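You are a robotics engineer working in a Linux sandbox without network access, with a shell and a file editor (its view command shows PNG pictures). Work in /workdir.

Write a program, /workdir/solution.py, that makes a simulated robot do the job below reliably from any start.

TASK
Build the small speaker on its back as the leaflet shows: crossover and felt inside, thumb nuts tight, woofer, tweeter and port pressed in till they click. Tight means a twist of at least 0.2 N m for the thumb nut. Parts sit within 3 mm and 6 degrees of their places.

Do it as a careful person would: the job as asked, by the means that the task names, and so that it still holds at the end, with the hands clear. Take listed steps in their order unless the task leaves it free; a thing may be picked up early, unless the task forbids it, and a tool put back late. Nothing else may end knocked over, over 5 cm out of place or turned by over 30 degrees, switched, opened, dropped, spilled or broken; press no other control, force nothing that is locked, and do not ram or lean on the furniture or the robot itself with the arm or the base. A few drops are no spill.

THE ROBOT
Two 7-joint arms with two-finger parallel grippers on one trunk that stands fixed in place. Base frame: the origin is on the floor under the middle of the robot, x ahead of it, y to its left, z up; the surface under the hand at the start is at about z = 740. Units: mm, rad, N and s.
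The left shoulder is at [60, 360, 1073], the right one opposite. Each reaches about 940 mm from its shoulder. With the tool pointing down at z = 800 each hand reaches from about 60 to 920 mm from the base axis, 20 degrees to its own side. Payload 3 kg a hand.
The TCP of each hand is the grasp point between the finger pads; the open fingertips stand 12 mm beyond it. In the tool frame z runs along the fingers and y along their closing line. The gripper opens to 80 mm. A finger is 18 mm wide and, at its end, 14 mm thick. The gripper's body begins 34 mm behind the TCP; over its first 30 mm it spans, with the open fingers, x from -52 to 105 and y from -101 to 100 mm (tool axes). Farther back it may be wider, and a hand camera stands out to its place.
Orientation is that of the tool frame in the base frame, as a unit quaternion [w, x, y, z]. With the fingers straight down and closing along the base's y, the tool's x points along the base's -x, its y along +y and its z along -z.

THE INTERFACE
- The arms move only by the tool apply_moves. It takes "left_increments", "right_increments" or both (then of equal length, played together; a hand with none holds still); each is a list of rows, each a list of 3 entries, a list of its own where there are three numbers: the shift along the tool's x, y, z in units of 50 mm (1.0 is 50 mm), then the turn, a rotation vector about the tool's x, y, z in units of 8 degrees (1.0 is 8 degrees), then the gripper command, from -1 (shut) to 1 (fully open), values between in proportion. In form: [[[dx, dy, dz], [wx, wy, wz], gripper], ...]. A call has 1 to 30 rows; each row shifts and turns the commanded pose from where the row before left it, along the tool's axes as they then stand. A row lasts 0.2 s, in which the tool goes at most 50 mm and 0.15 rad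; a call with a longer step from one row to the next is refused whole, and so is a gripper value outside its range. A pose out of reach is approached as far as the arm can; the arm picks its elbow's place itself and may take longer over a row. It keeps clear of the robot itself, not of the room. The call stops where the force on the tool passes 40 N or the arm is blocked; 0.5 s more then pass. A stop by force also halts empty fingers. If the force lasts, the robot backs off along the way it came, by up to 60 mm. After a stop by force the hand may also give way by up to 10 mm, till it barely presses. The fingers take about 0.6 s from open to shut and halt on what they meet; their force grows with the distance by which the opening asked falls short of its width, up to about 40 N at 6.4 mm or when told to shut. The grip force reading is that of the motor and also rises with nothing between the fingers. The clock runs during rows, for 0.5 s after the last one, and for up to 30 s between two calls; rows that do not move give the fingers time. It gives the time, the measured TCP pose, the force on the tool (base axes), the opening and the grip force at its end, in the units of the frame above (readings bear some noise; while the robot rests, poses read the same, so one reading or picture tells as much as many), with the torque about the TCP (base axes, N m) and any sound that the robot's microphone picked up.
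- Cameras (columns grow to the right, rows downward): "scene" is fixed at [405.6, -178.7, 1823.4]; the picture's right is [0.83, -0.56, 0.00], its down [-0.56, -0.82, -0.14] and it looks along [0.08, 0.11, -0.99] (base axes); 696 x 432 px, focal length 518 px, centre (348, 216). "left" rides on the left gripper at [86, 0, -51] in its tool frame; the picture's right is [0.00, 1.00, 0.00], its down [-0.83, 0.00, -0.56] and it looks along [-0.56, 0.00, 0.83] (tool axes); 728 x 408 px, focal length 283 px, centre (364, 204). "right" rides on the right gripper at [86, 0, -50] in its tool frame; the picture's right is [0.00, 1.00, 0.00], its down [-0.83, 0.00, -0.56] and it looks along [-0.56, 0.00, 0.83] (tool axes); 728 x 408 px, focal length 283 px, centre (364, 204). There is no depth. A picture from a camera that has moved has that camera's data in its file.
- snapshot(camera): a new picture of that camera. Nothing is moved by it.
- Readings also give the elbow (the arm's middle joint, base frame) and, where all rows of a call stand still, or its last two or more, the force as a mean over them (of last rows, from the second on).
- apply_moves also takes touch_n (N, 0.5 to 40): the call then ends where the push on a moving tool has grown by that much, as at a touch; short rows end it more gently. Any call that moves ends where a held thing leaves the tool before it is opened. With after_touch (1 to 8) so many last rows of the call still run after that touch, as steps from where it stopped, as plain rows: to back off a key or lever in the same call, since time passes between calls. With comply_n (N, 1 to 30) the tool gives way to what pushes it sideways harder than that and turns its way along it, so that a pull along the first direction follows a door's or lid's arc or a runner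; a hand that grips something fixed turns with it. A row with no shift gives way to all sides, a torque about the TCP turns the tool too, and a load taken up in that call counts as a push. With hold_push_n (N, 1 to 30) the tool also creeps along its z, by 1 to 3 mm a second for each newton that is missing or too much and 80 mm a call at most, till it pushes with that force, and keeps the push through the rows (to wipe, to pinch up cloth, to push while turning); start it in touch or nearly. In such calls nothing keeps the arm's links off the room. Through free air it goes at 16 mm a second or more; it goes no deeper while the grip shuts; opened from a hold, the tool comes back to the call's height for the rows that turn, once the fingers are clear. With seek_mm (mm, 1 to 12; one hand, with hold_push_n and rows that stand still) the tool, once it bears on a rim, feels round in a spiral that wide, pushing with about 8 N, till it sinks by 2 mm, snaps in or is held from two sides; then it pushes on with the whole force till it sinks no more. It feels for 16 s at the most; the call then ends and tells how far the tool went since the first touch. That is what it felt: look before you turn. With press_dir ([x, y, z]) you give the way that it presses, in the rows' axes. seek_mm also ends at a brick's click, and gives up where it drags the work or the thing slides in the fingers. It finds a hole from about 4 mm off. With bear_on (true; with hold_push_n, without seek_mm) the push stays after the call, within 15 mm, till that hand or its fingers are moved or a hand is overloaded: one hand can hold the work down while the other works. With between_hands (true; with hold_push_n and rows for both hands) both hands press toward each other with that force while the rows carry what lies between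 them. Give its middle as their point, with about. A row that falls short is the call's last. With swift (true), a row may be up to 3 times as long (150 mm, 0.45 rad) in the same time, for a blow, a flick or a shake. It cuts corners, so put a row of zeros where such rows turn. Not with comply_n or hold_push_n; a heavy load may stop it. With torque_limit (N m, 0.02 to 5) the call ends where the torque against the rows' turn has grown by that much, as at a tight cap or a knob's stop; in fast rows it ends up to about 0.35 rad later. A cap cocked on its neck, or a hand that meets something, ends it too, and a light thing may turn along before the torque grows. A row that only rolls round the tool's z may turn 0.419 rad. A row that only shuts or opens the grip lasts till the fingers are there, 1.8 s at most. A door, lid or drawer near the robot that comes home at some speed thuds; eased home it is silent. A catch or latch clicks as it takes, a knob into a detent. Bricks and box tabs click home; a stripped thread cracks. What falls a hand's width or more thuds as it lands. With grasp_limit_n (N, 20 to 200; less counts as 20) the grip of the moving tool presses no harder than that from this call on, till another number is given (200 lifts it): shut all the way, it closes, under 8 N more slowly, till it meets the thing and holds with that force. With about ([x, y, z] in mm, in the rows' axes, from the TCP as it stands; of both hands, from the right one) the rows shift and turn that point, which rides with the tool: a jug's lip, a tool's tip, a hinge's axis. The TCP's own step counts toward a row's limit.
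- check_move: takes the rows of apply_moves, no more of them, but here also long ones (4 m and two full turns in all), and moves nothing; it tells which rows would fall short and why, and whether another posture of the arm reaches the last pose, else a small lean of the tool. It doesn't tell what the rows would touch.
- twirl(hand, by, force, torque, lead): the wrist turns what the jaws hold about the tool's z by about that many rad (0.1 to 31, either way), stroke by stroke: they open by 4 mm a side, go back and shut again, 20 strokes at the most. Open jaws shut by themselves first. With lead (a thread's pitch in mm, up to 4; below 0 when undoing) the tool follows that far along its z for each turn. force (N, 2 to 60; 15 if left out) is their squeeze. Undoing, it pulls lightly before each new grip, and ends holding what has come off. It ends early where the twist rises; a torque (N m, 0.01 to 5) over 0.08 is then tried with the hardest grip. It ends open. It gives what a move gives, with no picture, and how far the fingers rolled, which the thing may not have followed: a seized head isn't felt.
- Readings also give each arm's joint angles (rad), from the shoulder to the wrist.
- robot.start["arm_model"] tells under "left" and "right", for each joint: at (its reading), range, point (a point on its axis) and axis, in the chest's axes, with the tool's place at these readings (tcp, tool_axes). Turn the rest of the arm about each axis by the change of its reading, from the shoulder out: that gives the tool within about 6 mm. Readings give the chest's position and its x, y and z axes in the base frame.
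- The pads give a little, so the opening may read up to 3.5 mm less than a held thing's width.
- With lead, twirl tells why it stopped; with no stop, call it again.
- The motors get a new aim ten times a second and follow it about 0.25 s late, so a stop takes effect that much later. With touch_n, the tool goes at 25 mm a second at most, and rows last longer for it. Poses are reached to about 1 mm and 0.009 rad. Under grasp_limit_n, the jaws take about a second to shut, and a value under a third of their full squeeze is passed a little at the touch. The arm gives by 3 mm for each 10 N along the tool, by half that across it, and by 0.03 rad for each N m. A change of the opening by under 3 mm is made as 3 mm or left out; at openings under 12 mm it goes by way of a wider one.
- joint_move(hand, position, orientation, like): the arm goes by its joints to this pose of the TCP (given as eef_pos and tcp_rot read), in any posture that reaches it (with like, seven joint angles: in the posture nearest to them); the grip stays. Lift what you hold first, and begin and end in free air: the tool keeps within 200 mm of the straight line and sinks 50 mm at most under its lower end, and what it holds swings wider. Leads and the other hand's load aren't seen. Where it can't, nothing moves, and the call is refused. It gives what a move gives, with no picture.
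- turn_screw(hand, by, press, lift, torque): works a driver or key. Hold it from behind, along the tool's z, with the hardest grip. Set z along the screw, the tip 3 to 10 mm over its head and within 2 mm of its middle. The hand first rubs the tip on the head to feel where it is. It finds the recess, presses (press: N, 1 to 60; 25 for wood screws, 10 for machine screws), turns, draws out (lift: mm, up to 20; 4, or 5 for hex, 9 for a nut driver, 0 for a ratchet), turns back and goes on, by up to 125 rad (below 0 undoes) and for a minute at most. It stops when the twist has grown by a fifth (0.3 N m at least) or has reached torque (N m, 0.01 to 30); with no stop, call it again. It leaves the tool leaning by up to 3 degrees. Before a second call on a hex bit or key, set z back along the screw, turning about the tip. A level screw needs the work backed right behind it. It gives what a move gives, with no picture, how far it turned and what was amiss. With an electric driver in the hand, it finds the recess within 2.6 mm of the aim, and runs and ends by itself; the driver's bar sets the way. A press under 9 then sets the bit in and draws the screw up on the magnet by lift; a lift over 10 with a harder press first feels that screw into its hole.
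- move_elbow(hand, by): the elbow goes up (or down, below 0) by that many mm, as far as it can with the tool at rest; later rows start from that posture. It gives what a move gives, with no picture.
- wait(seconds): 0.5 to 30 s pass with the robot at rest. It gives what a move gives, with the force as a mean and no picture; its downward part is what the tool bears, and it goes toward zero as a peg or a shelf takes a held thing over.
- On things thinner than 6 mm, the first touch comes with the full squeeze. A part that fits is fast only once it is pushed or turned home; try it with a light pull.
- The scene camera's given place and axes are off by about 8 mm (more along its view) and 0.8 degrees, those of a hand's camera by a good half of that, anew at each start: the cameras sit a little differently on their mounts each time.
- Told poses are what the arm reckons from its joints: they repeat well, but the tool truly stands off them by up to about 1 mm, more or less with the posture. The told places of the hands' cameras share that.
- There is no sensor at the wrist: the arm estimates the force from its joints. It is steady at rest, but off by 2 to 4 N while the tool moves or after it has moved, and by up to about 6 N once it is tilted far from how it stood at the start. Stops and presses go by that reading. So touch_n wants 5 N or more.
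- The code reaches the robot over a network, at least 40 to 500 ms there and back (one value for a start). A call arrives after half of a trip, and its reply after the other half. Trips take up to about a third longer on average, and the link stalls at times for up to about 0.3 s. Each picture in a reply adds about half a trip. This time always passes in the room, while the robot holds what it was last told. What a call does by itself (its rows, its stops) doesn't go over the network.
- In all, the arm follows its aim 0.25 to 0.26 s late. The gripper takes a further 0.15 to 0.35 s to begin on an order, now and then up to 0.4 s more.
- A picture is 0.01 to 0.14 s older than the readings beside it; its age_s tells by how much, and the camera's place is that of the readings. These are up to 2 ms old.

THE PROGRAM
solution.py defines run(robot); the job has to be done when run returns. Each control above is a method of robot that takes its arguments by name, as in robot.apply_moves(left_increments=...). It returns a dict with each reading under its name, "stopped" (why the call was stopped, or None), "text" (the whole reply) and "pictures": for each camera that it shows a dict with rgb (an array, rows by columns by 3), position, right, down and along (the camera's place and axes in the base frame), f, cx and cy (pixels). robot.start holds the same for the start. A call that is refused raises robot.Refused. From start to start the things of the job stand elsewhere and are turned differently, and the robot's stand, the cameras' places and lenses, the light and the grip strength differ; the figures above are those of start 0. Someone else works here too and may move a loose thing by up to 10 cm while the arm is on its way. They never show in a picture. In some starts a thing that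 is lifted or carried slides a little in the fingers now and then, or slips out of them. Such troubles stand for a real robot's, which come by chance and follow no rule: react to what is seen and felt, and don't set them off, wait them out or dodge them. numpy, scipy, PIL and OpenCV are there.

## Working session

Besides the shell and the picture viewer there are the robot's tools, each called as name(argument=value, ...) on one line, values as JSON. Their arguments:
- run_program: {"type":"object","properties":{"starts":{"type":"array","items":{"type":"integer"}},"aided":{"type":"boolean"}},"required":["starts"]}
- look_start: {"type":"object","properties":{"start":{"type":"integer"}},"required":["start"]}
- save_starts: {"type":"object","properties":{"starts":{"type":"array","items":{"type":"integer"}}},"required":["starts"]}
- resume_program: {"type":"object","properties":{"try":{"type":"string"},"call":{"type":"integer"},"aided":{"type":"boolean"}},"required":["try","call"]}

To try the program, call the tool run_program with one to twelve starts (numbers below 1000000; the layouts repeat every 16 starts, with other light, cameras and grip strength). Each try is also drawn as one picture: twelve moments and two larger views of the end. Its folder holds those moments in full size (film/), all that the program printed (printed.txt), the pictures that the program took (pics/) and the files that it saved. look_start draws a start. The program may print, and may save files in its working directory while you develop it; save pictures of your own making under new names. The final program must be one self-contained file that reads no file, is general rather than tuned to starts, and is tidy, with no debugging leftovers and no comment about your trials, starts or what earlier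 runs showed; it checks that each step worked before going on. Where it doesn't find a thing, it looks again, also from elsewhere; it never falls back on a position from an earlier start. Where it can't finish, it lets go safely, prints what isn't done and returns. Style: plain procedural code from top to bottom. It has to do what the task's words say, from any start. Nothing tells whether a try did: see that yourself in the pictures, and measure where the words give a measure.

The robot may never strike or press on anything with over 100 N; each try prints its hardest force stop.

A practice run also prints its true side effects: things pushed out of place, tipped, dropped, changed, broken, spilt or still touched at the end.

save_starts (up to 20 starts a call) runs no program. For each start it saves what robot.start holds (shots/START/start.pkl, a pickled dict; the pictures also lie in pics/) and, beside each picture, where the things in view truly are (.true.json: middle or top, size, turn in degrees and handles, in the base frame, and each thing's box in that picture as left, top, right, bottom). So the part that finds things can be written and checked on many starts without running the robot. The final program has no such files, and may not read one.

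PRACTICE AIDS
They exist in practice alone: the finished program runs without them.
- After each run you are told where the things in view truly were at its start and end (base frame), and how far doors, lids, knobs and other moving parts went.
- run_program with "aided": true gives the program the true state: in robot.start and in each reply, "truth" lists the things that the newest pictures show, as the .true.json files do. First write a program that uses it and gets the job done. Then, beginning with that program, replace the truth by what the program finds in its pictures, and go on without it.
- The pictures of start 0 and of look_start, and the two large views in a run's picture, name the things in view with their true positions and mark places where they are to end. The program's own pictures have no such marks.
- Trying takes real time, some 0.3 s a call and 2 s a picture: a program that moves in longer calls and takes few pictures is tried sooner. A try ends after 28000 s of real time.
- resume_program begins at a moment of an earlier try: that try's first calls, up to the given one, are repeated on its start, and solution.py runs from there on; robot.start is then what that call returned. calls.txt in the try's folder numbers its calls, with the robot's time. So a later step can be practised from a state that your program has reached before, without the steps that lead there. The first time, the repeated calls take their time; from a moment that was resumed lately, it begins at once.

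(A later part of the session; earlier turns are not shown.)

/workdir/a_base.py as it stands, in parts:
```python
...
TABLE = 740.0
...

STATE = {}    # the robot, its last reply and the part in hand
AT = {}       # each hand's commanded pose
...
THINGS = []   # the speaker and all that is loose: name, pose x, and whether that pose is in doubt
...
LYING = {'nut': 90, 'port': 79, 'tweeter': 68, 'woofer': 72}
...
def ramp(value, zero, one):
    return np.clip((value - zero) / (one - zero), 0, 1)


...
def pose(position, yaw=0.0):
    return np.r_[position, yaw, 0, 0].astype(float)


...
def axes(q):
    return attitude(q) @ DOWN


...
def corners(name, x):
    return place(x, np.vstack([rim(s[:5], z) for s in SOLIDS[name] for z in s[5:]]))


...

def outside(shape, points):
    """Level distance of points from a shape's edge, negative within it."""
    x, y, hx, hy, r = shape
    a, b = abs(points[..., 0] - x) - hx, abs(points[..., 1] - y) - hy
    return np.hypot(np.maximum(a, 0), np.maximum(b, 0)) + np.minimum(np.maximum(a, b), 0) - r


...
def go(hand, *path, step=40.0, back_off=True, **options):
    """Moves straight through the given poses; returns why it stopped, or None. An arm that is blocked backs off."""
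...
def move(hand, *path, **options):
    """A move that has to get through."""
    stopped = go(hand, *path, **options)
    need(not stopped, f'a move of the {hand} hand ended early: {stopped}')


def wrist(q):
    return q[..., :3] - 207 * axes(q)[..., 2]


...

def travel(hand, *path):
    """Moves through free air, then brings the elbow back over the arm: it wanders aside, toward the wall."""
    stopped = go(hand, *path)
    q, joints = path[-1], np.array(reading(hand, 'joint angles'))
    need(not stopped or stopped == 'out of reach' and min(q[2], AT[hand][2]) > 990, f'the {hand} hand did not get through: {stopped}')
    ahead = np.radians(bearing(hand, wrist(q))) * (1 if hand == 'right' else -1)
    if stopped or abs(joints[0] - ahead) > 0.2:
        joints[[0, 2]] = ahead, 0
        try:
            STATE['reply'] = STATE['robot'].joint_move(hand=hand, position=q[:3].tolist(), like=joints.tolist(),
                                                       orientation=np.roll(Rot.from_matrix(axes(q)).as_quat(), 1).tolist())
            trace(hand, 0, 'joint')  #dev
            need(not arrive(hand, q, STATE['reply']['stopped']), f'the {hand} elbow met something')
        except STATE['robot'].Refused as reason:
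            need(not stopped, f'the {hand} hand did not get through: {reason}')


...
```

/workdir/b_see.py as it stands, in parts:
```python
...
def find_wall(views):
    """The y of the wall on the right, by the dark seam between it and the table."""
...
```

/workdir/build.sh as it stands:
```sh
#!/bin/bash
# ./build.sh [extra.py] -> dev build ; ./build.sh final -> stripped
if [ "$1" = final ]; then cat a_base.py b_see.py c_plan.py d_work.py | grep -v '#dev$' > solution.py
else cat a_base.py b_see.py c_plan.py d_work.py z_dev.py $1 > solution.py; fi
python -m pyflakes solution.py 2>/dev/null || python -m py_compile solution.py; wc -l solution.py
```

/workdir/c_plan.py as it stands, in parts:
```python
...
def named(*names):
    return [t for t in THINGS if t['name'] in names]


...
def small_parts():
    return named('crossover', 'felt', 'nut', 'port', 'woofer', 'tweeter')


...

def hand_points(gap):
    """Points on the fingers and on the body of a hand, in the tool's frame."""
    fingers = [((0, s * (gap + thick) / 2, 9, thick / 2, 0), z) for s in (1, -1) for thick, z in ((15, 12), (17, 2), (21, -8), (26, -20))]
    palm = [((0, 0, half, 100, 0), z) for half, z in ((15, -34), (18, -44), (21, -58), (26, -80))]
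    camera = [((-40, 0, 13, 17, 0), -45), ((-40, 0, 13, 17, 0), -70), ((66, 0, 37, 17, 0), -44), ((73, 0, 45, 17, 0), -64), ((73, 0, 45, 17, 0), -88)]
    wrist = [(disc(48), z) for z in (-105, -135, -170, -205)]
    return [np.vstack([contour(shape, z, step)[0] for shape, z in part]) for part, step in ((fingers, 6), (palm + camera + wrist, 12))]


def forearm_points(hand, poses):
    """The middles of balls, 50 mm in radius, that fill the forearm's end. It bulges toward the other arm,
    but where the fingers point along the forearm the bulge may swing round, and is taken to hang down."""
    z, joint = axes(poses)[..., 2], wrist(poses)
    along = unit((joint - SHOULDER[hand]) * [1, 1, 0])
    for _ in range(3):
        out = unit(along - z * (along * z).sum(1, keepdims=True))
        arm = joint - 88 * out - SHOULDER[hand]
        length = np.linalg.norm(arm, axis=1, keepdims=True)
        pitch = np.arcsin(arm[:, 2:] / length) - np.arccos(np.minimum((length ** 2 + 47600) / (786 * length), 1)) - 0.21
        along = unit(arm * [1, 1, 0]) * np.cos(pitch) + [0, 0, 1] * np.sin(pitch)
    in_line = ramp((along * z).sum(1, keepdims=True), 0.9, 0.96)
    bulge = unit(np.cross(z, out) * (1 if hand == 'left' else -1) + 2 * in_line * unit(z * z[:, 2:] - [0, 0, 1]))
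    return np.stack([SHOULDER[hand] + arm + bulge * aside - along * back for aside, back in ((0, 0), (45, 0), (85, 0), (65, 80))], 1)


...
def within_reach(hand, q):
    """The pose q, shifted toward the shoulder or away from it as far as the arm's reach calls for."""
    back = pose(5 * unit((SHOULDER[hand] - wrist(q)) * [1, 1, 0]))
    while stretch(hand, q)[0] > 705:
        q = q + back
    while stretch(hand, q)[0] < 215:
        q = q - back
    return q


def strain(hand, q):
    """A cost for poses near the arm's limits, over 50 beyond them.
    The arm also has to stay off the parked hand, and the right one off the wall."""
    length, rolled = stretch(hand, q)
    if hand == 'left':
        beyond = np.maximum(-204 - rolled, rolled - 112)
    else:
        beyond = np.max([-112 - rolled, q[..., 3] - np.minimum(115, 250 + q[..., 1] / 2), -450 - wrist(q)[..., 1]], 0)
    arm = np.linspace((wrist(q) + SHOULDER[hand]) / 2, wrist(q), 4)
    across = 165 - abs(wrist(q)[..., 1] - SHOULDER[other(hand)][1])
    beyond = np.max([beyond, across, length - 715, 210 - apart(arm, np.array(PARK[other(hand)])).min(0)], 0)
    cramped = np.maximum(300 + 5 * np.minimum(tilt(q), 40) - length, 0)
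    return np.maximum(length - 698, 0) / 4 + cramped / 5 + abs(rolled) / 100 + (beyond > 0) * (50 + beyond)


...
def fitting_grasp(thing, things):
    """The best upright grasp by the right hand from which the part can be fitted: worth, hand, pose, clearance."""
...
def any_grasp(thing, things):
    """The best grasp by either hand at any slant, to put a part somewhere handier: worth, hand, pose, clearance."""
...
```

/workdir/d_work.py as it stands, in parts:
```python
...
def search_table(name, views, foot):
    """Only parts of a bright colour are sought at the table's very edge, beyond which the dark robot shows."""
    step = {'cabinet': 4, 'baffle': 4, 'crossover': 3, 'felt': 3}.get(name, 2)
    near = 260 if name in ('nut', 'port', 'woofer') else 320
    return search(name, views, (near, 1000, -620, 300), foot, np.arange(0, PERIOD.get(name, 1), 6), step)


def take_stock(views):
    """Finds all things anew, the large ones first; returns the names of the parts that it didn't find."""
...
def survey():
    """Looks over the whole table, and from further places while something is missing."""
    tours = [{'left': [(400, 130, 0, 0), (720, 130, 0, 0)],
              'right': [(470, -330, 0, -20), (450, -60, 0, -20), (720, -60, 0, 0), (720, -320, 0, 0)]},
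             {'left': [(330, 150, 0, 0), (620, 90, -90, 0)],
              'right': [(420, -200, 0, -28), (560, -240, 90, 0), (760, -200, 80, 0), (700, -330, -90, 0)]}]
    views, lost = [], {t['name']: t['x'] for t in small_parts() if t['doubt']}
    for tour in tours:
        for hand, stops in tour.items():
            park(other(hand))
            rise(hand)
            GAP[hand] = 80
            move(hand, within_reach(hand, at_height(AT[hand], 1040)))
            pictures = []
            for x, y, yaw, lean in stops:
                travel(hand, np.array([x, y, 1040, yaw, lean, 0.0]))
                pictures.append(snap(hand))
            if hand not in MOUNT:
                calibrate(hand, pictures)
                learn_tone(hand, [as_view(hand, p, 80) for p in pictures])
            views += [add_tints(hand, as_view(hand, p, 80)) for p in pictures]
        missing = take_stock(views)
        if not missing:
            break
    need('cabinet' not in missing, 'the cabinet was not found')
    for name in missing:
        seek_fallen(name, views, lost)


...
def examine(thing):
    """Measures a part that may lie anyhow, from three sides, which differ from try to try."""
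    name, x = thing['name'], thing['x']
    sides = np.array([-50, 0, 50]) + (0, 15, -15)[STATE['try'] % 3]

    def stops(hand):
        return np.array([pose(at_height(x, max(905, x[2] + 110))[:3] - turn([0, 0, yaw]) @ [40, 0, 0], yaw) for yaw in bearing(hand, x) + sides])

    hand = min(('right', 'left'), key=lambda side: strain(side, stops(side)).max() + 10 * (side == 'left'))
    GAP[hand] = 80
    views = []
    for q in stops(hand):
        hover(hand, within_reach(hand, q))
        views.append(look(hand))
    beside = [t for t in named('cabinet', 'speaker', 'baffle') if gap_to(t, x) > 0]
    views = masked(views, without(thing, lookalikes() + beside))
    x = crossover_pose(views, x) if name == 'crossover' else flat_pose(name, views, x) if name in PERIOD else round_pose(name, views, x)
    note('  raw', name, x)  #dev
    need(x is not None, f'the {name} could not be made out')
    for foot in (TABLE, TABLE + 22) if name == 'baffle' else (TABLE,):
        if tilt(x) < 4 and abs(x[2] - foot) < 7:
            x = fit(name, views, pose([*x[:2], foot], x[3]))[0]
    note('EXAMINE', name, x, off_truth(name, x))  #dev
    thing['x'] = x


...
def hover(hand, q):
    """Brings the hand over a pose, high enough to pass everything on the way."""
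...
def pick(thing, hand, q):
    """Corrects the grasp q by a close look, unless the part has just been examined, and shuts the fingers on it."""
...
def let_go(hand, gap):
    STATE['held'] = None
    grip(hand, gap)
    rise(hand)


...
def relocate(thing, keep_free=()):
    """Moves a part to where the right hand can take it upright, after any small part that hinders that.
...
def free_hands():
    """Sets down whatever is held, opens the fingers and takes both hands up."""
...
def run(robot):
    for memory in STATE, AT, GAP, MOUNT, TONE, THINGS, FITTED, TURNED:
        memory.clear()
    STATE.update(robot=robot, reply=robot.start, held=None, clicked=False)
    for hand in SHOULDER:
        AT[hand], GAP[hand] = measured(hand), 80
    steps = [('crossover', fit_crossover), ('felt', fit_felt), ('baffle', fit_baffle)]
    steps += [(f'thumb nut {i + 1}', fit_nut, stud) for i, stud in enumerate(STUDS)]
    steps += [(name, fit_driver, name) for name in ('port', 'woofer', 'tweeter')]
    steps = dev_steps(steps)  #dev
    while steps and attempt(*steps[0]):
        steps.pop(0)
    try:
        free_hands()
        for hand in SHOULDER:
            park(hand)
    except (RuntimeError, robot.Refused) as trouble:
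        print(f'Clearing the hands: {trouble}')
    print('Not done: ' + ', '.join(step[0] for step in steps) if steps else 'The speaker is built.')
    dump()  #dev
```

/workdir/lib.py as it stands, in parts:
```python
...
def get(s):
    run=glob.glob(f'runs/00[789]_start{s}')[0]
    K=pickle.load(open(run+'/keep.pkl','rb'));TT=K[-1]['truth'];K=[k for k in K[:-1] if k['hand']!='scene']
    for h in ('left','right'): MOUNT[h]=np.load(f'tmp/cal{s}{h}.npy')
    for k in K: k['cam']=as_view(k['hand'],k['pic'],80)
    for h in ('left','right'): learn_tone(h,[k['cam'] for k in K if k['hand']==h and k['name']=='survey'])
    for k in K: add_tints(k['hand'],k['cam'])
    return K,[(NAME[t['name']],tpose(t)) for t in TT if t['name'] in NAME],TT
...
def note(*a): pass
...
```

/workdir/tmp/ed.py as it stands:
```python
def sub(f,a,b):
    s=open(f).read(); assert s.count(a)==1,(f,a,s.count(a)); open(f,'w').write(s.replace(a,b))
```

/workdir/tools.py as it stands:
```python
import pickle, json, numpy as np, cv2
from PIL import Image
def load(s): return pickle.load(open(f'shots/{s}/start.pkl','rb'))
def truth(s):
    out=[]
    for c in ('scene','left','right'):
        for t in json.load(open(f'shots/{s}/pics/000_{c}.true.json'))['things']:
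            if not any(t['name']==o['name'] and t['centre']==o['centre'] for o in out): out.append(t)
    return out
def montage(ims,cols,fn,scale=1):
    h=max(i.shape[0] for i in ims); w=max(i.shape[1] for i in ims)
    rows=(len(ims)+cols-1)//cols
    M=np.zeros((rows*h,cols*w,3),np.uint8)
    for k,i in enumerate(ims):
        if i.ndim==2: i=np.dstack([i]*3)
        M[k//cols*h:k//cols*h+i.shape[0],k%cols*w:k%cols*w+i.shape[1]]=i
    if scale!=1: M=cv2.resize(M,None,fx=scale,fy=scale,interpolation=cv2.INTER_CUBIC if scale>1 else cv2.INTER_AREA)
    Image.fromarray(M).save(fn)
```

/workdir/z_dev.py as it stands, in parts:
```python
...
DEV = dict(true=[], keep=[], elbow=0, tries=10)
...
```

```bash
cd /workdir && cat runs/049_start312/printed.txt; ls runs/049_start312; awk 'NR>=495 && NR<=580' runs/049_start312/calls.txt | cut -c1-220; cat tmp/ed.py
```

```text
thumb nut 1: the nut is not where it was
thumb nut 1: a move of the right hand ended early: stopped in row 4 (right hand): the held thing left the tool; the commanded pose is now the measured one
thumb nut 1: the nut slipped out
thumb nut 1: the nut slipped out
thumb nut 4: the right hand did not get through: stopped in row 4 (right hand): the held thing left the tool; the commanded pose is now the measured one
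thumb nut 4: the right hand did not get through: stopped in row 4 (right hand): the force on the tool passed its limit at 49 N (the readings are from after the stop); the commanded pose is now the measured one
thumb nut 4: the right hand did not get through: stopped in row 2 (right hand): the force on the tool passed its limit at 40 N (the readings are from after the stop); the commanded pose is now the measured one
thumb nut 4: the right hand did not get through: stopped in row 7 (right hand): the force on the tool passed its limit at 42 N (the readings are from after the stop); the commanded pose is now the measured one
thumb nut 4: the right hand did not get through: stopped in row 2 (right hand): the force on the tool passed its limit at 40 N (the readings are from after the stop); the commanded pose is now the measured one
thumb nut 4: the right hand did not get through: stopped in row 8 (right hand): the force on the tool passed its limit at 41 N (the readings are from after the stop); the commanded pose is now the measured one
thumb nut 4: the right hand did not get through: stopped in row 3 (right hand): the force on the tool passed its limit at 40 N (the readings are from after the stop); the commanded pose is now the measured one
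thumb nut 4: the right hand did not get through: stopped in row 4 (right hand): the force on the tool passed its limit at 49 N (the readings are from after the stop); the commanded pose is now the measured one
thumb nut 4: the right hand did not get through: stopped in row 2 (right hand): the force on the tool passed its limit at 40 N (the readings are from after the stop); the commanded pose is now the measured one
thumb nut 4: the right hand did not get through: stopped in row 2 (right hand): the force on the tool passed its limit at 40 N (the readings are from after the stop); the commanded pose is now the measured one
Not done: thumb nut 4, port, woofer, tweeter
calls.txt
film
film.png
pics
printed.txt
solution.py
495 1143.0 s snapshot
496 1144.3 s apply_moves
497 1144.6 s snapshot
498 1146.3 s apply_moves
499 1148.2 s apply_moves
500 1149.6 s apply_moves
501 1151.1 s apply_moves
502 1151.4 s snapshot
503 1152.6 s apply_moves
504 1152.8 s snapshot
505 1154.1 s apply_moves
506 1154.4 s snapshot
507 1155.7 s apply_moves
508 1156.0 s snapshot
509 1157.3 s apply_moves
510 1157.5 s snapshot
511 1158.8 s apply_moves
512 1159.0 s snapshot
513 1160.3 s apply_moves
514 1160.5 s snapshot
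515 1161.8 s apply_moves
516 1162.1 s snapshot
517 1163.5 s apply_moves
518 1163.8 s snapshot
519 1165.7 s apply_moves
520 1167.1 s apply_moves
521 1172.2 s apply_moves
522 1177.7 s apply_moves
523 1178.9 s joint_move
524 1185.6 s apply_moves
525 1185.9 s snapshot
526 1187.3 s apply_moves
527 1189.4 s apply_moves
528 1191.5 s apply_moves
529 1194.2 s apply_moves
530 1198.4 s apply_moves
531 1199.6 s joint_move
532 1206.4 s apply_moves
533 1208.2 s apply_moves
534 1210.1 s apply_moves
535 1211.4 s apply_moves
536 1214.0 s apply_moves
537 1218.8 s apply_moves
538 1220.2 s joint_move
539 1223.6 s apply_moves
540 1229.1 s apply_moves
541 1229.5 s snapshot
542 1230.8 s apply_moves
543 1232.8 s apply_moves
544 1234.8 s apply_moves
545 1235.2 s snapshot
546 1237.9 s apply_moves
547 1243.6 s apply_moves
548 1245.7 s apply_moves
549 1246.0 s snapshot
550 1248.9 s apply_moves
551 1250.9 s apply_moves
552 1252.2 s apply_moves
553 1253.6 s apply_moves
554 1255.3 s apply_moves
555 1257.0 s apply_moves
556 1257.2 s snapshot
557 1259.5 s apply_moves
558 1262.1 s apply_moves
559 1263.5 s apply_moves
560 1265.9 s apply_moves
561 1267.2 s apply_moves
562 1269.6 s apply_moves
563 1270.8 s apply_moves
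564 1273.3 s apply_moves
565 1274.8 s apply_moves
566 1277.1 s apply_moves
567 1279.2 s apply_moves
568 1282.3 s apply_moves
569 1284.5 s apply_moves
570 1287.0 s apply_moves
571 1288.4 s apply_moves
572 1290.7 s apply_moves
573 1292.1 s apply_moves
574 1294.6 s apply_moves
575 1296.0 s apply_moves
576 1298.3 s apply_moves
577 1299.9 s apply_moves
578 1302.2 s apply_moves
579 1303.7 s apply_moves
580 1306.1 s apply_moves
def sub(f,a,b):
    s=open(f).read(); assert s.count(a)==1,(f,a,s.count(a)); open(f,'w').write(s.replace(a,b))
```

```bash
cd /workdir && cp a_base.py tmp/a_049.py && cp c_plan.py tmp/c_049.py && cp d_work.py tmp/d_049.py && cat > tmp/p1.py <<'EOF'
import sys; sys.path.insert(0, 'tmp')
from ed import sub
s = open('c_plan.py').read()
i, j = s.index('def hand_points(gap):'), s.index('def forearm_points(')
block = s[i:j]
open('c_plan.py', 'w').write(s[:i] + s[j:])
sub('a_base.py', 'def outside(shape, points):', block + 'def outside(shape, points):')
sub('a_base.py', '''def travel(hand, *path):
    """Moves through free air, then brings the elbow back over the arm: it wanders aside, toward the wall."""
    stopped = go(hand, *path)
''', '''def wall_room(q):
    """How much nearer to the wall the hand may go."""
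    side = q[..., 1] + (axes(q)[..., 1, :] @ np.vstack(hand_points(80)).T).min(-1)
    return np.minimum(side - 10, wrist(q)[..., 1] - 100) - STATE['wall']


def along_wall(start, path):
    """The path, bent outward where the turning hand would swing into the wall."""
    way = np.vstack([np.linspace(a, b, 7)[1:] for a, b in zip([start, *path], path)])
    short = np.maximum(-wall_room(way[:-1]), 0)
    way[:-1, 1] += short
    return way if short.any() else path


def travel(hand, *path):
    """Moves through free air, then brings the elbow back over the arm: it wanders aside, toward the wall."""
    stopped = go(hand, *along_wall(AT[hand], path))
''')
sub('a_base.py', "STATE = {}    # the robot, its last reply and the part in hand", "STATE = {}    # the robot, its last reply, the part in hand and the y of the wall")
sub('c_plan.py', '''    """The pose q, shifted toward the shoulder or away from it as far as the arm's reach calls for."""''',
 '''    """The pose q, shifted as far as the arm's reach and the wall call for."""''')
sub('c_plan.py', '''        q = q - back
    return q
''', '''        q = q - back
    return q + pose([0, max(0, 10 - wall_room(q)), 0])
''')
sub('c_plan.py', "-450 - wrist(q)[..., 1]], 0)", "-wall_room(q)], 0)")
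sub('d_work.py', "(near, 1000, -620, 300)", "(near, 1000, STATE['wall'] - 10, 300)")
sub('d_work.py', "        missing = take_stock(views)\n", "        STATE['wall'] = find_wall(views)\n        note('wall', STATE['wall'])  #dev\n        missing = take_stock(views)\n")
sub('d_work.py', "held=None, clicked=False)", "held=None, clicked=False, wall=-np.inf)")
sub('d_work.py', '''    """Measures a part that may lie anyhow, from three sides, which differ from try to try."""
    name, x = thing['name'], thing['x']
    sides = np.array([-50, 0, 50]) + (0, 15, -15)[STATE['try'] % 3]
''', '''    """Measures a part that may lie anyhow, from three sides, which differ from try to try and face a wall that is near."""
    name, x = thing['name'], thing['x']
    sides = np.array([-50, 0, 50]) + (0, 15, -15)[STATE['try'] % 3] - 45 * ramp(x[1], -400, -500)
''')
EOF
python tmp/p1.py && echo "STATE['wall'] = -550." >> lib.py && ls tmp/*.py | head -80 && cat tmp/w2.py && cat e5.py && cat e8.py
```

```text
tmp/a1.py
tmp/a2.py
tmp/a3.py
tmp/a4.py
tmp/a5.py
tmp/a_049.py
tmp/b_see_bak.py
tmp/c1.py
tmp/c2.py
tmp/c3.py
tmp/c4.py
tmp/c5.py
tmp/c6.py
tmp/c_049.py
tmp/collect.py
tmp/cs.py
tmp/d1.py
tmp/d2.py
tmp/d3.py
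tmp/d4.py
tmp/d_049.py
tmp/ds.py
tmp/ed.py
tmp/ex.py
tmp/exv.py
tmp/f1.py
tmp/f2.py
tmp/felt_rel.py
tmp/final_038.py
tmp/final_049.py
tmp/fitb.py
tmp/fitf.py
tmp/fk.py
tmp/l1.py
tmp/l2.py
tmp/line.py
tmp/m1.py
tmp/m2.py
tmp/n1.py
tmp/n2.py
tmp/nuts.py
tmp/nuts2.py
tmp/p1.py
tmp/p2.py
tmp/p3.py
tmp/p4.py
tmp/plan_old.py
tmp/q1.py
tmp/q2.py
tmp/q3.py
tmp/q4.py
tmp/q5.py
tmp/s1.py
tmp/s2.py
tmp/s3.py
tmp/sw1.py
tmp/sw2.py
tmp/sw3.py
tmp/t1.py
tmp/t10.py
tmp/t11.py
tmp/t12.py
tmp/t13.py
tmp/t14.py
tmp/t15.py
tmp/t2.py
tmp/t20.py
tmp/t3.py
tmp/t4.py
tmp/t5.py
tmp/t6.py
tmp/t7.py
tmp/t8.py
tmp/t9.py
tmp/v.py
tmp/w1.py
tmp/w2.py
exec(open('tmp/v.py').read())
for run in sorted(glob.glob('runs/03[2-8]*')+glob.glob('runs/04[01]*')):
    try: K=use_run(run); F=pics_of(run); rack=[t for t in K[13]['things'] if t['name']=='rack'][0]['x']
    except Exception as e: continue
    views=[add_tints(K[j]['hand'],as_view(K[j]['hand'],load_pic(F[j]),80)) for j in range(6)]
    w=find_wall(views); s=DEBUG[0]; i=s.argmax(); o=np.r_[s[:max(i-8,0)],s[i+8:]].max()
    print('%s %d d%+d %.2f/%.2f'%(run[5:].replace('start',''),w,w-(rack[1]-855),s[i],o),end=' | ',flush=True)

def true_things(name):
    return [o for o in DEV['true'] if o[0] == name]

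def topple():
    dice = np.random.default_rng(int(abs(AT['left'][0] * 10 + THINGS[4]['x'][0])))
    todo = named('port', 'woofer', 'tweeter') + named('nut')[:2]
    for thing in todo:
        try:
            g = fitting_grasp(thing, THINGS)
            if g[0] < 4:
                g = any_grasp(thing, THINGS)
                if g[3] < 6: continue
            hand = g[1]
            pick(thing, hand, g[2])
            q = free_spot(thing, hand, STATE['held']['grasp'], without(thing, THINGS))
            hover(hand, q)
            b = np.radians(bearing(hand, q) + dice.uniform(-25, 25)); lean = dice.uniform(45, 62)
            q = np.r_[q[:2], 850, np.degrees(b), lean * np.cos(b), lean * np.sin(b)]
            move(hand, at_height(q, 930)); move(hand, at_height(q, 870))
            thing['x'] = pose([*q[:2], TABLE])
            let_go(hand, 80)
            move(hand, pose([*q[:2], 950], q[3]))
        except RuntimeError as e:
            note('TROUBLE sabotage', e); free_hands()
    free_hands()
    survey()
    for thing in small_parts():
        if thing['doubt']:
            examine(dict(thing) if 0 else thing)

def dev_steps(steps): return [('topple', topple), ('right', take_bearings)]

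def drop_crossover():
    dice = np.random.default_rng(int(abs(AT['left'][0] * 10 + THINGS[4]['x'][0] * 7 + STATE['reply']['clock'])))
    thing = named('crossover')[0]
    fetch('crossover')
    others = without(thing, THINGS)
    field = distance_field(others, np.array([560, -110]), 450)
    best = None
    for _ in range(3000):
        p = np.array([dice.uniform(430, 720), dice.uniform(-380, 100), 860.])
        b = np.radians(bearing('right', p) + dice.uniform(-25, 25)); lean = dice.uniform(45, 58) * -1
        q = np.r_[p, np.degrees(b), lean * np.cos(b), lean * np.sin(b)]
        s = min(gap_to(t, p) for t in others)
        w = min(s, 75) - 5 * max(strain('right', q), strain('right', at_height(q, 980))) + dice.uniform(0, 10)
        if (best is None or w > best[0]) and clearance(field, 'right', q[None], 80)[0] > 10: best = w, q
    q = best[1]
    note('DROP at', q, best[0])
    hover('right', q)
    move('right', q)
    thing['x'] = pose([*q[:2], TABLE])
    let_go('right', 80)
    move('right', pose([*q[:2], 980], q[3]))

def dev_steps(steps): return [('drop', drop_crossover), ('right', take_bearings)] * 3 + steps[:1]
```

```bash
cd /workdir && cat > tmp/w3.py <<'EOF'
exec(open('lib.py').read())
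for wall in (-550., -650.):
  STATE['wall'] = wall
  for name in ('nut', 'port', 'woofer', 'felt'):
    for X in (400, 600):
      out = []
      for d in (25, 35, 45, 60, 100):
        for lean in ((0, 0), (LYING.get(name, 0), 0), (0, LYING.get(name, 0)))[:3 if name == 'nut' else 1]:
            x = np.r_[X, wall + d, TABLE, 0, lean].astype(float); x[2] += TABLE - corners(name, x)[:, 2].min()
            t = dict(name=name, x=x, doubt=True, cramped=False)
            THINGS[:] = [t, dict(name='cabinet', x=pose([650, -100, TABLE], 0))]
            g = any_grasp(t, THINGS); c = ''
            if any(lean) and g[0] < -12:
                t['cramped'] = True; g2 = any_grasp(t, THINGS); c = '/%.0f' % g2[0]
            out.append('%d%s:%.0f%s' % (d, 'uxy'[0 if not any(lean) else 1 if lean[0] else 2], g[0], c))
      print(wall, name, X, ' '.join(out), flush=True)
EOF
timeout 560 python -u tmp/w3.py
```

```text
-550.0 nut 400 25u:-80 25x:-147/-81 25y:-192/-86 35u:-22 35x:-140/-72 35y:-183/-77 45u:-12 45x:-135/-12 45y:-174/-18 60u:-3 60x:-130/-4 60y:-161/-5 100u:8 100x:-31/7 100y:-125/6
-550.0 nut 600 25u:-52 25x:-118/-55 25y:-187/-62 35u:7 35x:-108/-45 35y:-177/-52 45u:8 45x:-98/8 45y:-167/8 60u:9 60x:-84/9 60y:-152/9 100u:11 100x:3 100y:-112/11
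-550.0 port 400 25u:-81 35u:-22 45u:-13 60u:-4 100u:6
-550.0 port 600 25u:-51 35u:8 45u:9 60u:9 100u:11
-550.0 woofer 400 25u:-81 35u:-22 45u:-13 60u:-4 100u:6
-550.0 woofer 600 25u:-51 35u:8 45u:8 60u:9 100u:11
-550.0 felt 400 25u:-12 35u:-7 45u:-4 60u:0 100u:7
-550.0 felt 600 25u:7 35u:8 45u:8 60u:9 100u:10
-650.0 nut 400 25u:-72 25x:-258/-72 25y:-190/-78 35u:-15 35x:-249/-63 35y:-184/-69 45u:-5 45x:-158/-6 45y:-179/-13 60u:4 60x:-135/3 60y:-171/3 100u:11 100x:-44/11 100y:-154/11
-650.0 nut 600 25u:-52 25x:-230/-55 25y:-190/-62 35u:7 35x:-220/-45 35y:-184/-52 45u:8 45x:-129/9 45y:-172/8 60u:9 60x:-106/9 60y:-157/9 100u:11 100x:-26/11 100y:-150/11
-650.0 port 400 25u:-73 35u:-15 45u:-6 60u:3 100u:11
-650.0 port 600 25u:-50 35u:8 45u:9 60u:9 100u:11
-650.0 woofer 400 25u:-73 35u:-15 45u:-6 60u:3 100u:11
-650.0 woofer 600 25u:-50 35u:8 45u:9 60u:10 100u:11
-650.0 felt 400 25u:-4 35u:1 45u:3 60u:8 100u:10
-650.0 felt 600 25u:7 35u:8 45u:9 60u:9 100u:10
```

```bash
cd /workdir && cat > e10.py <<'EOF'

def to_wall():
    dice = np.random.default_rng(int(abs(AT['left'][0] * 10 + THINGS[4]['x'][0])))
    todo = sorted(named('nut'), key=lambda t: -fitting_grasp(t, THINGS)[0])[:2] + named('port', 'tweeter')
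    spots = dice.permutation([430, 540, 650, 750])
    for thing, X in zip(todo, spots):
        try:
            g = fitting_grasp(thing, THINGS)
            if g[0] < 4: continue
            pick(thing, 'right', g[2])
            d = dice.uniform(45, 90)
            q = np.r_[X, STATE['wall'] + d, 800, -90, 0, -26]
            if strain('right', q) > 50: q = within_reach('right', q)
            note('DROP', thing['name'], q, strain('right', q))
            hover('right', q)
            move('right', q, step=10)
            thing['x'] = pose([*q[:2], TABLE])
            let_go('right', 70)
        except RuntimeError as e:
            note('TROUBLE sabotage', e); free_hands()
    DEV['todo'] = True

def refetch():
    for thing in small_parts():
        if thing['x'][1] < -420 and fitting_grasp(thing, THINGS)[0] < 4:
            relocate(thing)

def dev_steps(steps): return [('drop', to_wall), ('right', take_bearings), ('refetch', refetch)]
EOF
./build.sh e10.py
```

```text
1683 solution.py
```

run_program(starts=[322,327,328], aided=true)

```text
start 322: the program ran to its end; ended at 390 s after 133 calls; force stops 0; side effects: none; picture: runs/050_start322/film.png
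truly, at the start (base frame, mm): speaker cabinet middle [648.0, -95.0, 789.0], turned -93.0 degrees; crossover board middle [455.0, -1.0, 754.0], turned -101.0 degrees; felt block middle [764.0, 30.0, 753.0], turned -78.0 degrees; baffle board middle [633.0, -276.0, 766.0], turned -89.0 degrees; woofer middle [524.0, 130.0, 759.0], turned 177.0 degrees; tweeter middle [725.0, 124.0, 752.0], turned -107.0 degrees; port tube middle [602.0, 100.0, 758.0], turned 158.0 degrees; thumb nut middle [663.0, 9.0, 747.0], turned -78.0 degrees; thumb nut middle [668.0, 89.0, 747.0], turned -166.0 degrees; thumb nut middle [786.0, -200.0, 747.0], turned -159.0 degrees; thumb nut middle [459.0, -103.0, 747.0], turned -42.0 degrees; short glass valve middle [641.0, 305.0, 788.0], turned -90.0 degrees; metal valve middle [703.0, 245.0, 779.0], turned -90.0 degrees; transformer module middle [703.0, 305.0, 775.0], turned -90.0 degrees; tall glass valve middle [765.0, 305.0, 802.0], turned -90.0 degrees; short glass valve middle [703.0, 365.0, 788.0], turned -90.0 degrees
truly, at the end (base frame, mm): speaker cabinet middle [648.0, -95.0, 789.0], turned -93.0 degrees; crossover board middle [455.0, -1.0, 754.0], turned -101.0 degrees; felt block middle [764.0, 30.0, 753.0], turned -78.0 degrees; baffle board middle [633.0, -276.0, 766.0], turned -89.0 degrees; woofer middle [524.0, 130.0, 759.0], turned 177.0 degrees; tweeter middle [725.0, 124.0, 752.0], turned -107.0 degrees; port tube middle [673.0, -399.0, 758.0], turned 95.0 degrees; thumb nut middle [663.0, 9.0, 747.0], turned -78.0 degrees; thumb nut middle [520.0, -400.0, 747.0], turned 128.0 degrees; thumb nut middle [786.0, -200.0, 747.0], turned -159.0 degrees; thumb nut middle [457.0, -98.0, 747.0], turned -41.0 degrees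; baffle rest middle [612.0, -277.0, 751.0], turned -89.0 degrees; control knob middle [572.0, 375.0, 754.0], turned -90.0 degrees; control knob middle [572.0, 328.0, 754.0], turned -90.0 degrees; short glass valve middle [641.0, 305.0, 788.0], turned -90.0 degrees; control knob middle [572.0, 281.0, 754.0], turned -90.0 degrees
The speaker is built.

start 327: the program ran to its end; ended at 631 s after 186 calls; force stops 0; side effects: none; picture: runs/050_start327/film.png
truly, at the start (base frame, mm): speaker cabinet middle [673.0, -61.0, 789.0], turned -82.0 degrees; crossover board middle [437.0, -50.0, 754.0], turned 80.0 degrees; felt block middle [918.0, 185.0, 753.0], turned 72.0 degrees; baffle board middle [596.0, -235.0, 766.0], turned -89.0 degrees; woofer middle [725.0, 80.0, 759.0], turned 51.0 degrees; tweeter middle [519.0, -6.0, 752.0], turned -109.0 degrees; port tube middle [440.0, 116.0, 758.0], turned 91.0 degrees; thumb nut middle [459.0, 68.0, 747.0], turned 108.0 degrees; thumb nut middle [601.0, 105.0, 747.0], turned -140.0 degrees; thumb nut middle [754.0, -308.0, 747.0], turned -116.0 degrees; thumb nut middle [678.0, -415.0, 747.0], turned -22.0 degrees; short glass valve middle [641.0, 305.0, 788.0], turned -90.0 degrees; baffle rest middle [574.0, -236.0, 751.0], turned -89.0 degrees; tall glass valve middle [765.0, 305.0, 802.0], turned -90.0 degrees; short glass valve middle [703.0, 365.0, 788.0], turned -90.0 degrees; transformer module middle [703.0, 305.0, 775.0], turned -90.0 degrees
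truly, at the end (base frame, mm): speaker cabinet middle [673.0, -61.0, 789.0], turned -82.0 degrees; crossover board middle [437.0, -50.0, 754.0], turned 80.0 degrees; felt block middle [918.0, 185.0, 753.0], turned 72.0 degrees; baffle board middle [596.0, -235.0, 766.0], turned -89.0 degrees; woofer middle [725.0, 80.0, 759.0], turned 51.0 degrees; tweeter middle [657.0, -401.0, 752.0], turned -70.0 degrees; port tube middle [471.0, 165.0, 758.0], turned 90.0 degrees; thumb nut middle [459.0, 68.0, 747.0], turned 108.0 degrees; thumb nut middle [534.0, 95.0, 747.0], turned -170.0 degrees; thumb nut middle [754.0, -308.0, 747.0], turned -116.0 degrees; thumb nut middle [535.0, -400.0, 747.0], turned -66.0 degrees; baffle rest middle [574.0, -236.0, 751.0], turned -89.0 degrees; control knob middle [572.0, 375.0, 754.0], turned -90.0 degrees; control knob middle [572.0, 328.0, 754.0], turned -90.0 degrees; short glass valve middle [641.0, 305.0, 788.0], turned -90.0 degrees; control knob middle [572.0, 281.0, 754.0], turned -90.0 degrees
refetch: the right hand did not get down: None
The speaker is built.

start 328: the program ran to its end; ended at 4140 s after 1311 calls; force stops 0; side effects: none; picture: runs/050_start328/film.png
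truly, at the start (base frame, mm): speaker cabinet middle [700.0, -159.0, 789.0], turned -93.0 degrees; crossover board middle [655.0, 103.0, 754.0], turned -6.0 degrees; felt block middle [783.0, 0.0, 753.0], turned -155.0 degrees; baffle board middle [750.0, -360.0, 766.0], turned -115.0 degrees; woofer middle [481.0, -56.0, 759.0], turned -161.0 degrees; tweeter middle [561.0, 32.0, 752.0], turned -66.0 degrees; port tube middle [772.0, 95.0, 758.0], turned 122.0 degrees; thumb nut middle [544.0, -175.0, 747.0], turned 71.0 degrees; thumb nut middle [674.0, 7.0, 747.0], turned -90.0 degrees; thumb nut middle [572.0, -402.0, 747.0], turned 43.0 degrees; thumb nut middle [587.0, -258.0, 747.0], turned -76.0 degrees; baffle rest middle [731.0, -351.0, 751.0], turned -115.0 degrees; short glass valve middle [691.0, 255.0, 788.0], turned -90.0 degrees; lamp lens middle [622.0, 184.0, 754.0], turned -90.0 degrees; metal valve middle [753.0, 195.0, 779.0], turned -90.0 degrees; control knob middle [622.0, 231.0, 754.0], turned -90.0 degrees
truly, at the end (base frame, mm): speaker cabinet middle [700.0, -159.0, 789.0], turned -93.0 degrees; crossover board middle [655.0, 103.0, 754.0], turned -6.0 degrees; felt block middle [783.0, 0.0, 753.0], turned -155.0 degrees; baffle board middle [750.0, -360.0, 766.0], turned -115.0 degrees; woofer middle [481.0, -56.0, 759.0], turned -161.0 degrees; tweeter middle [535.0, -539.0, 752.0], turned 170.0 degrees; port tube middle [772.0, 95.0, 758.0], turned 122.0 degrees; thumb nut middle [544.0, -175.0, 747.0], turned 71.0 degrees; thumb nut middle [505.0, -399.0, 747.0], turned -28.0 degrees; thumb nut middle [567.0, -341.0, 747.0], turned -51.0 degrees; thumb nut middle [587.0, -258.0, 747.0], turned -76.0 degrees; baffle rest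 middle [731.0, -351.0, 751.0], turned -115.0 degrees; control knob middle [622.0, 325.0, 754.0], turned -90.0 degrees; control knob middle [622.0, 278.0, 754.0], turned -90.0 degrees; control knob middle [622.0, 231.0, 754.0], turned -90.0 degrees; short glass valve middle [691.0, 255.0, 788.0], turned -90.0 degrees
right: the nut could not be stood upright
right: the fingers missed the nut
right: the nut could not be stood upright
right: the nut could not be stood upright
right: the nut could not be stood upright
right: the nut could not be stood upright
right: the nut could not be stood upright
right: the nut could not be stood upright
right: the nut could not be stood upright
right: the nut could not be stood upright
Not done: right, refetch
```

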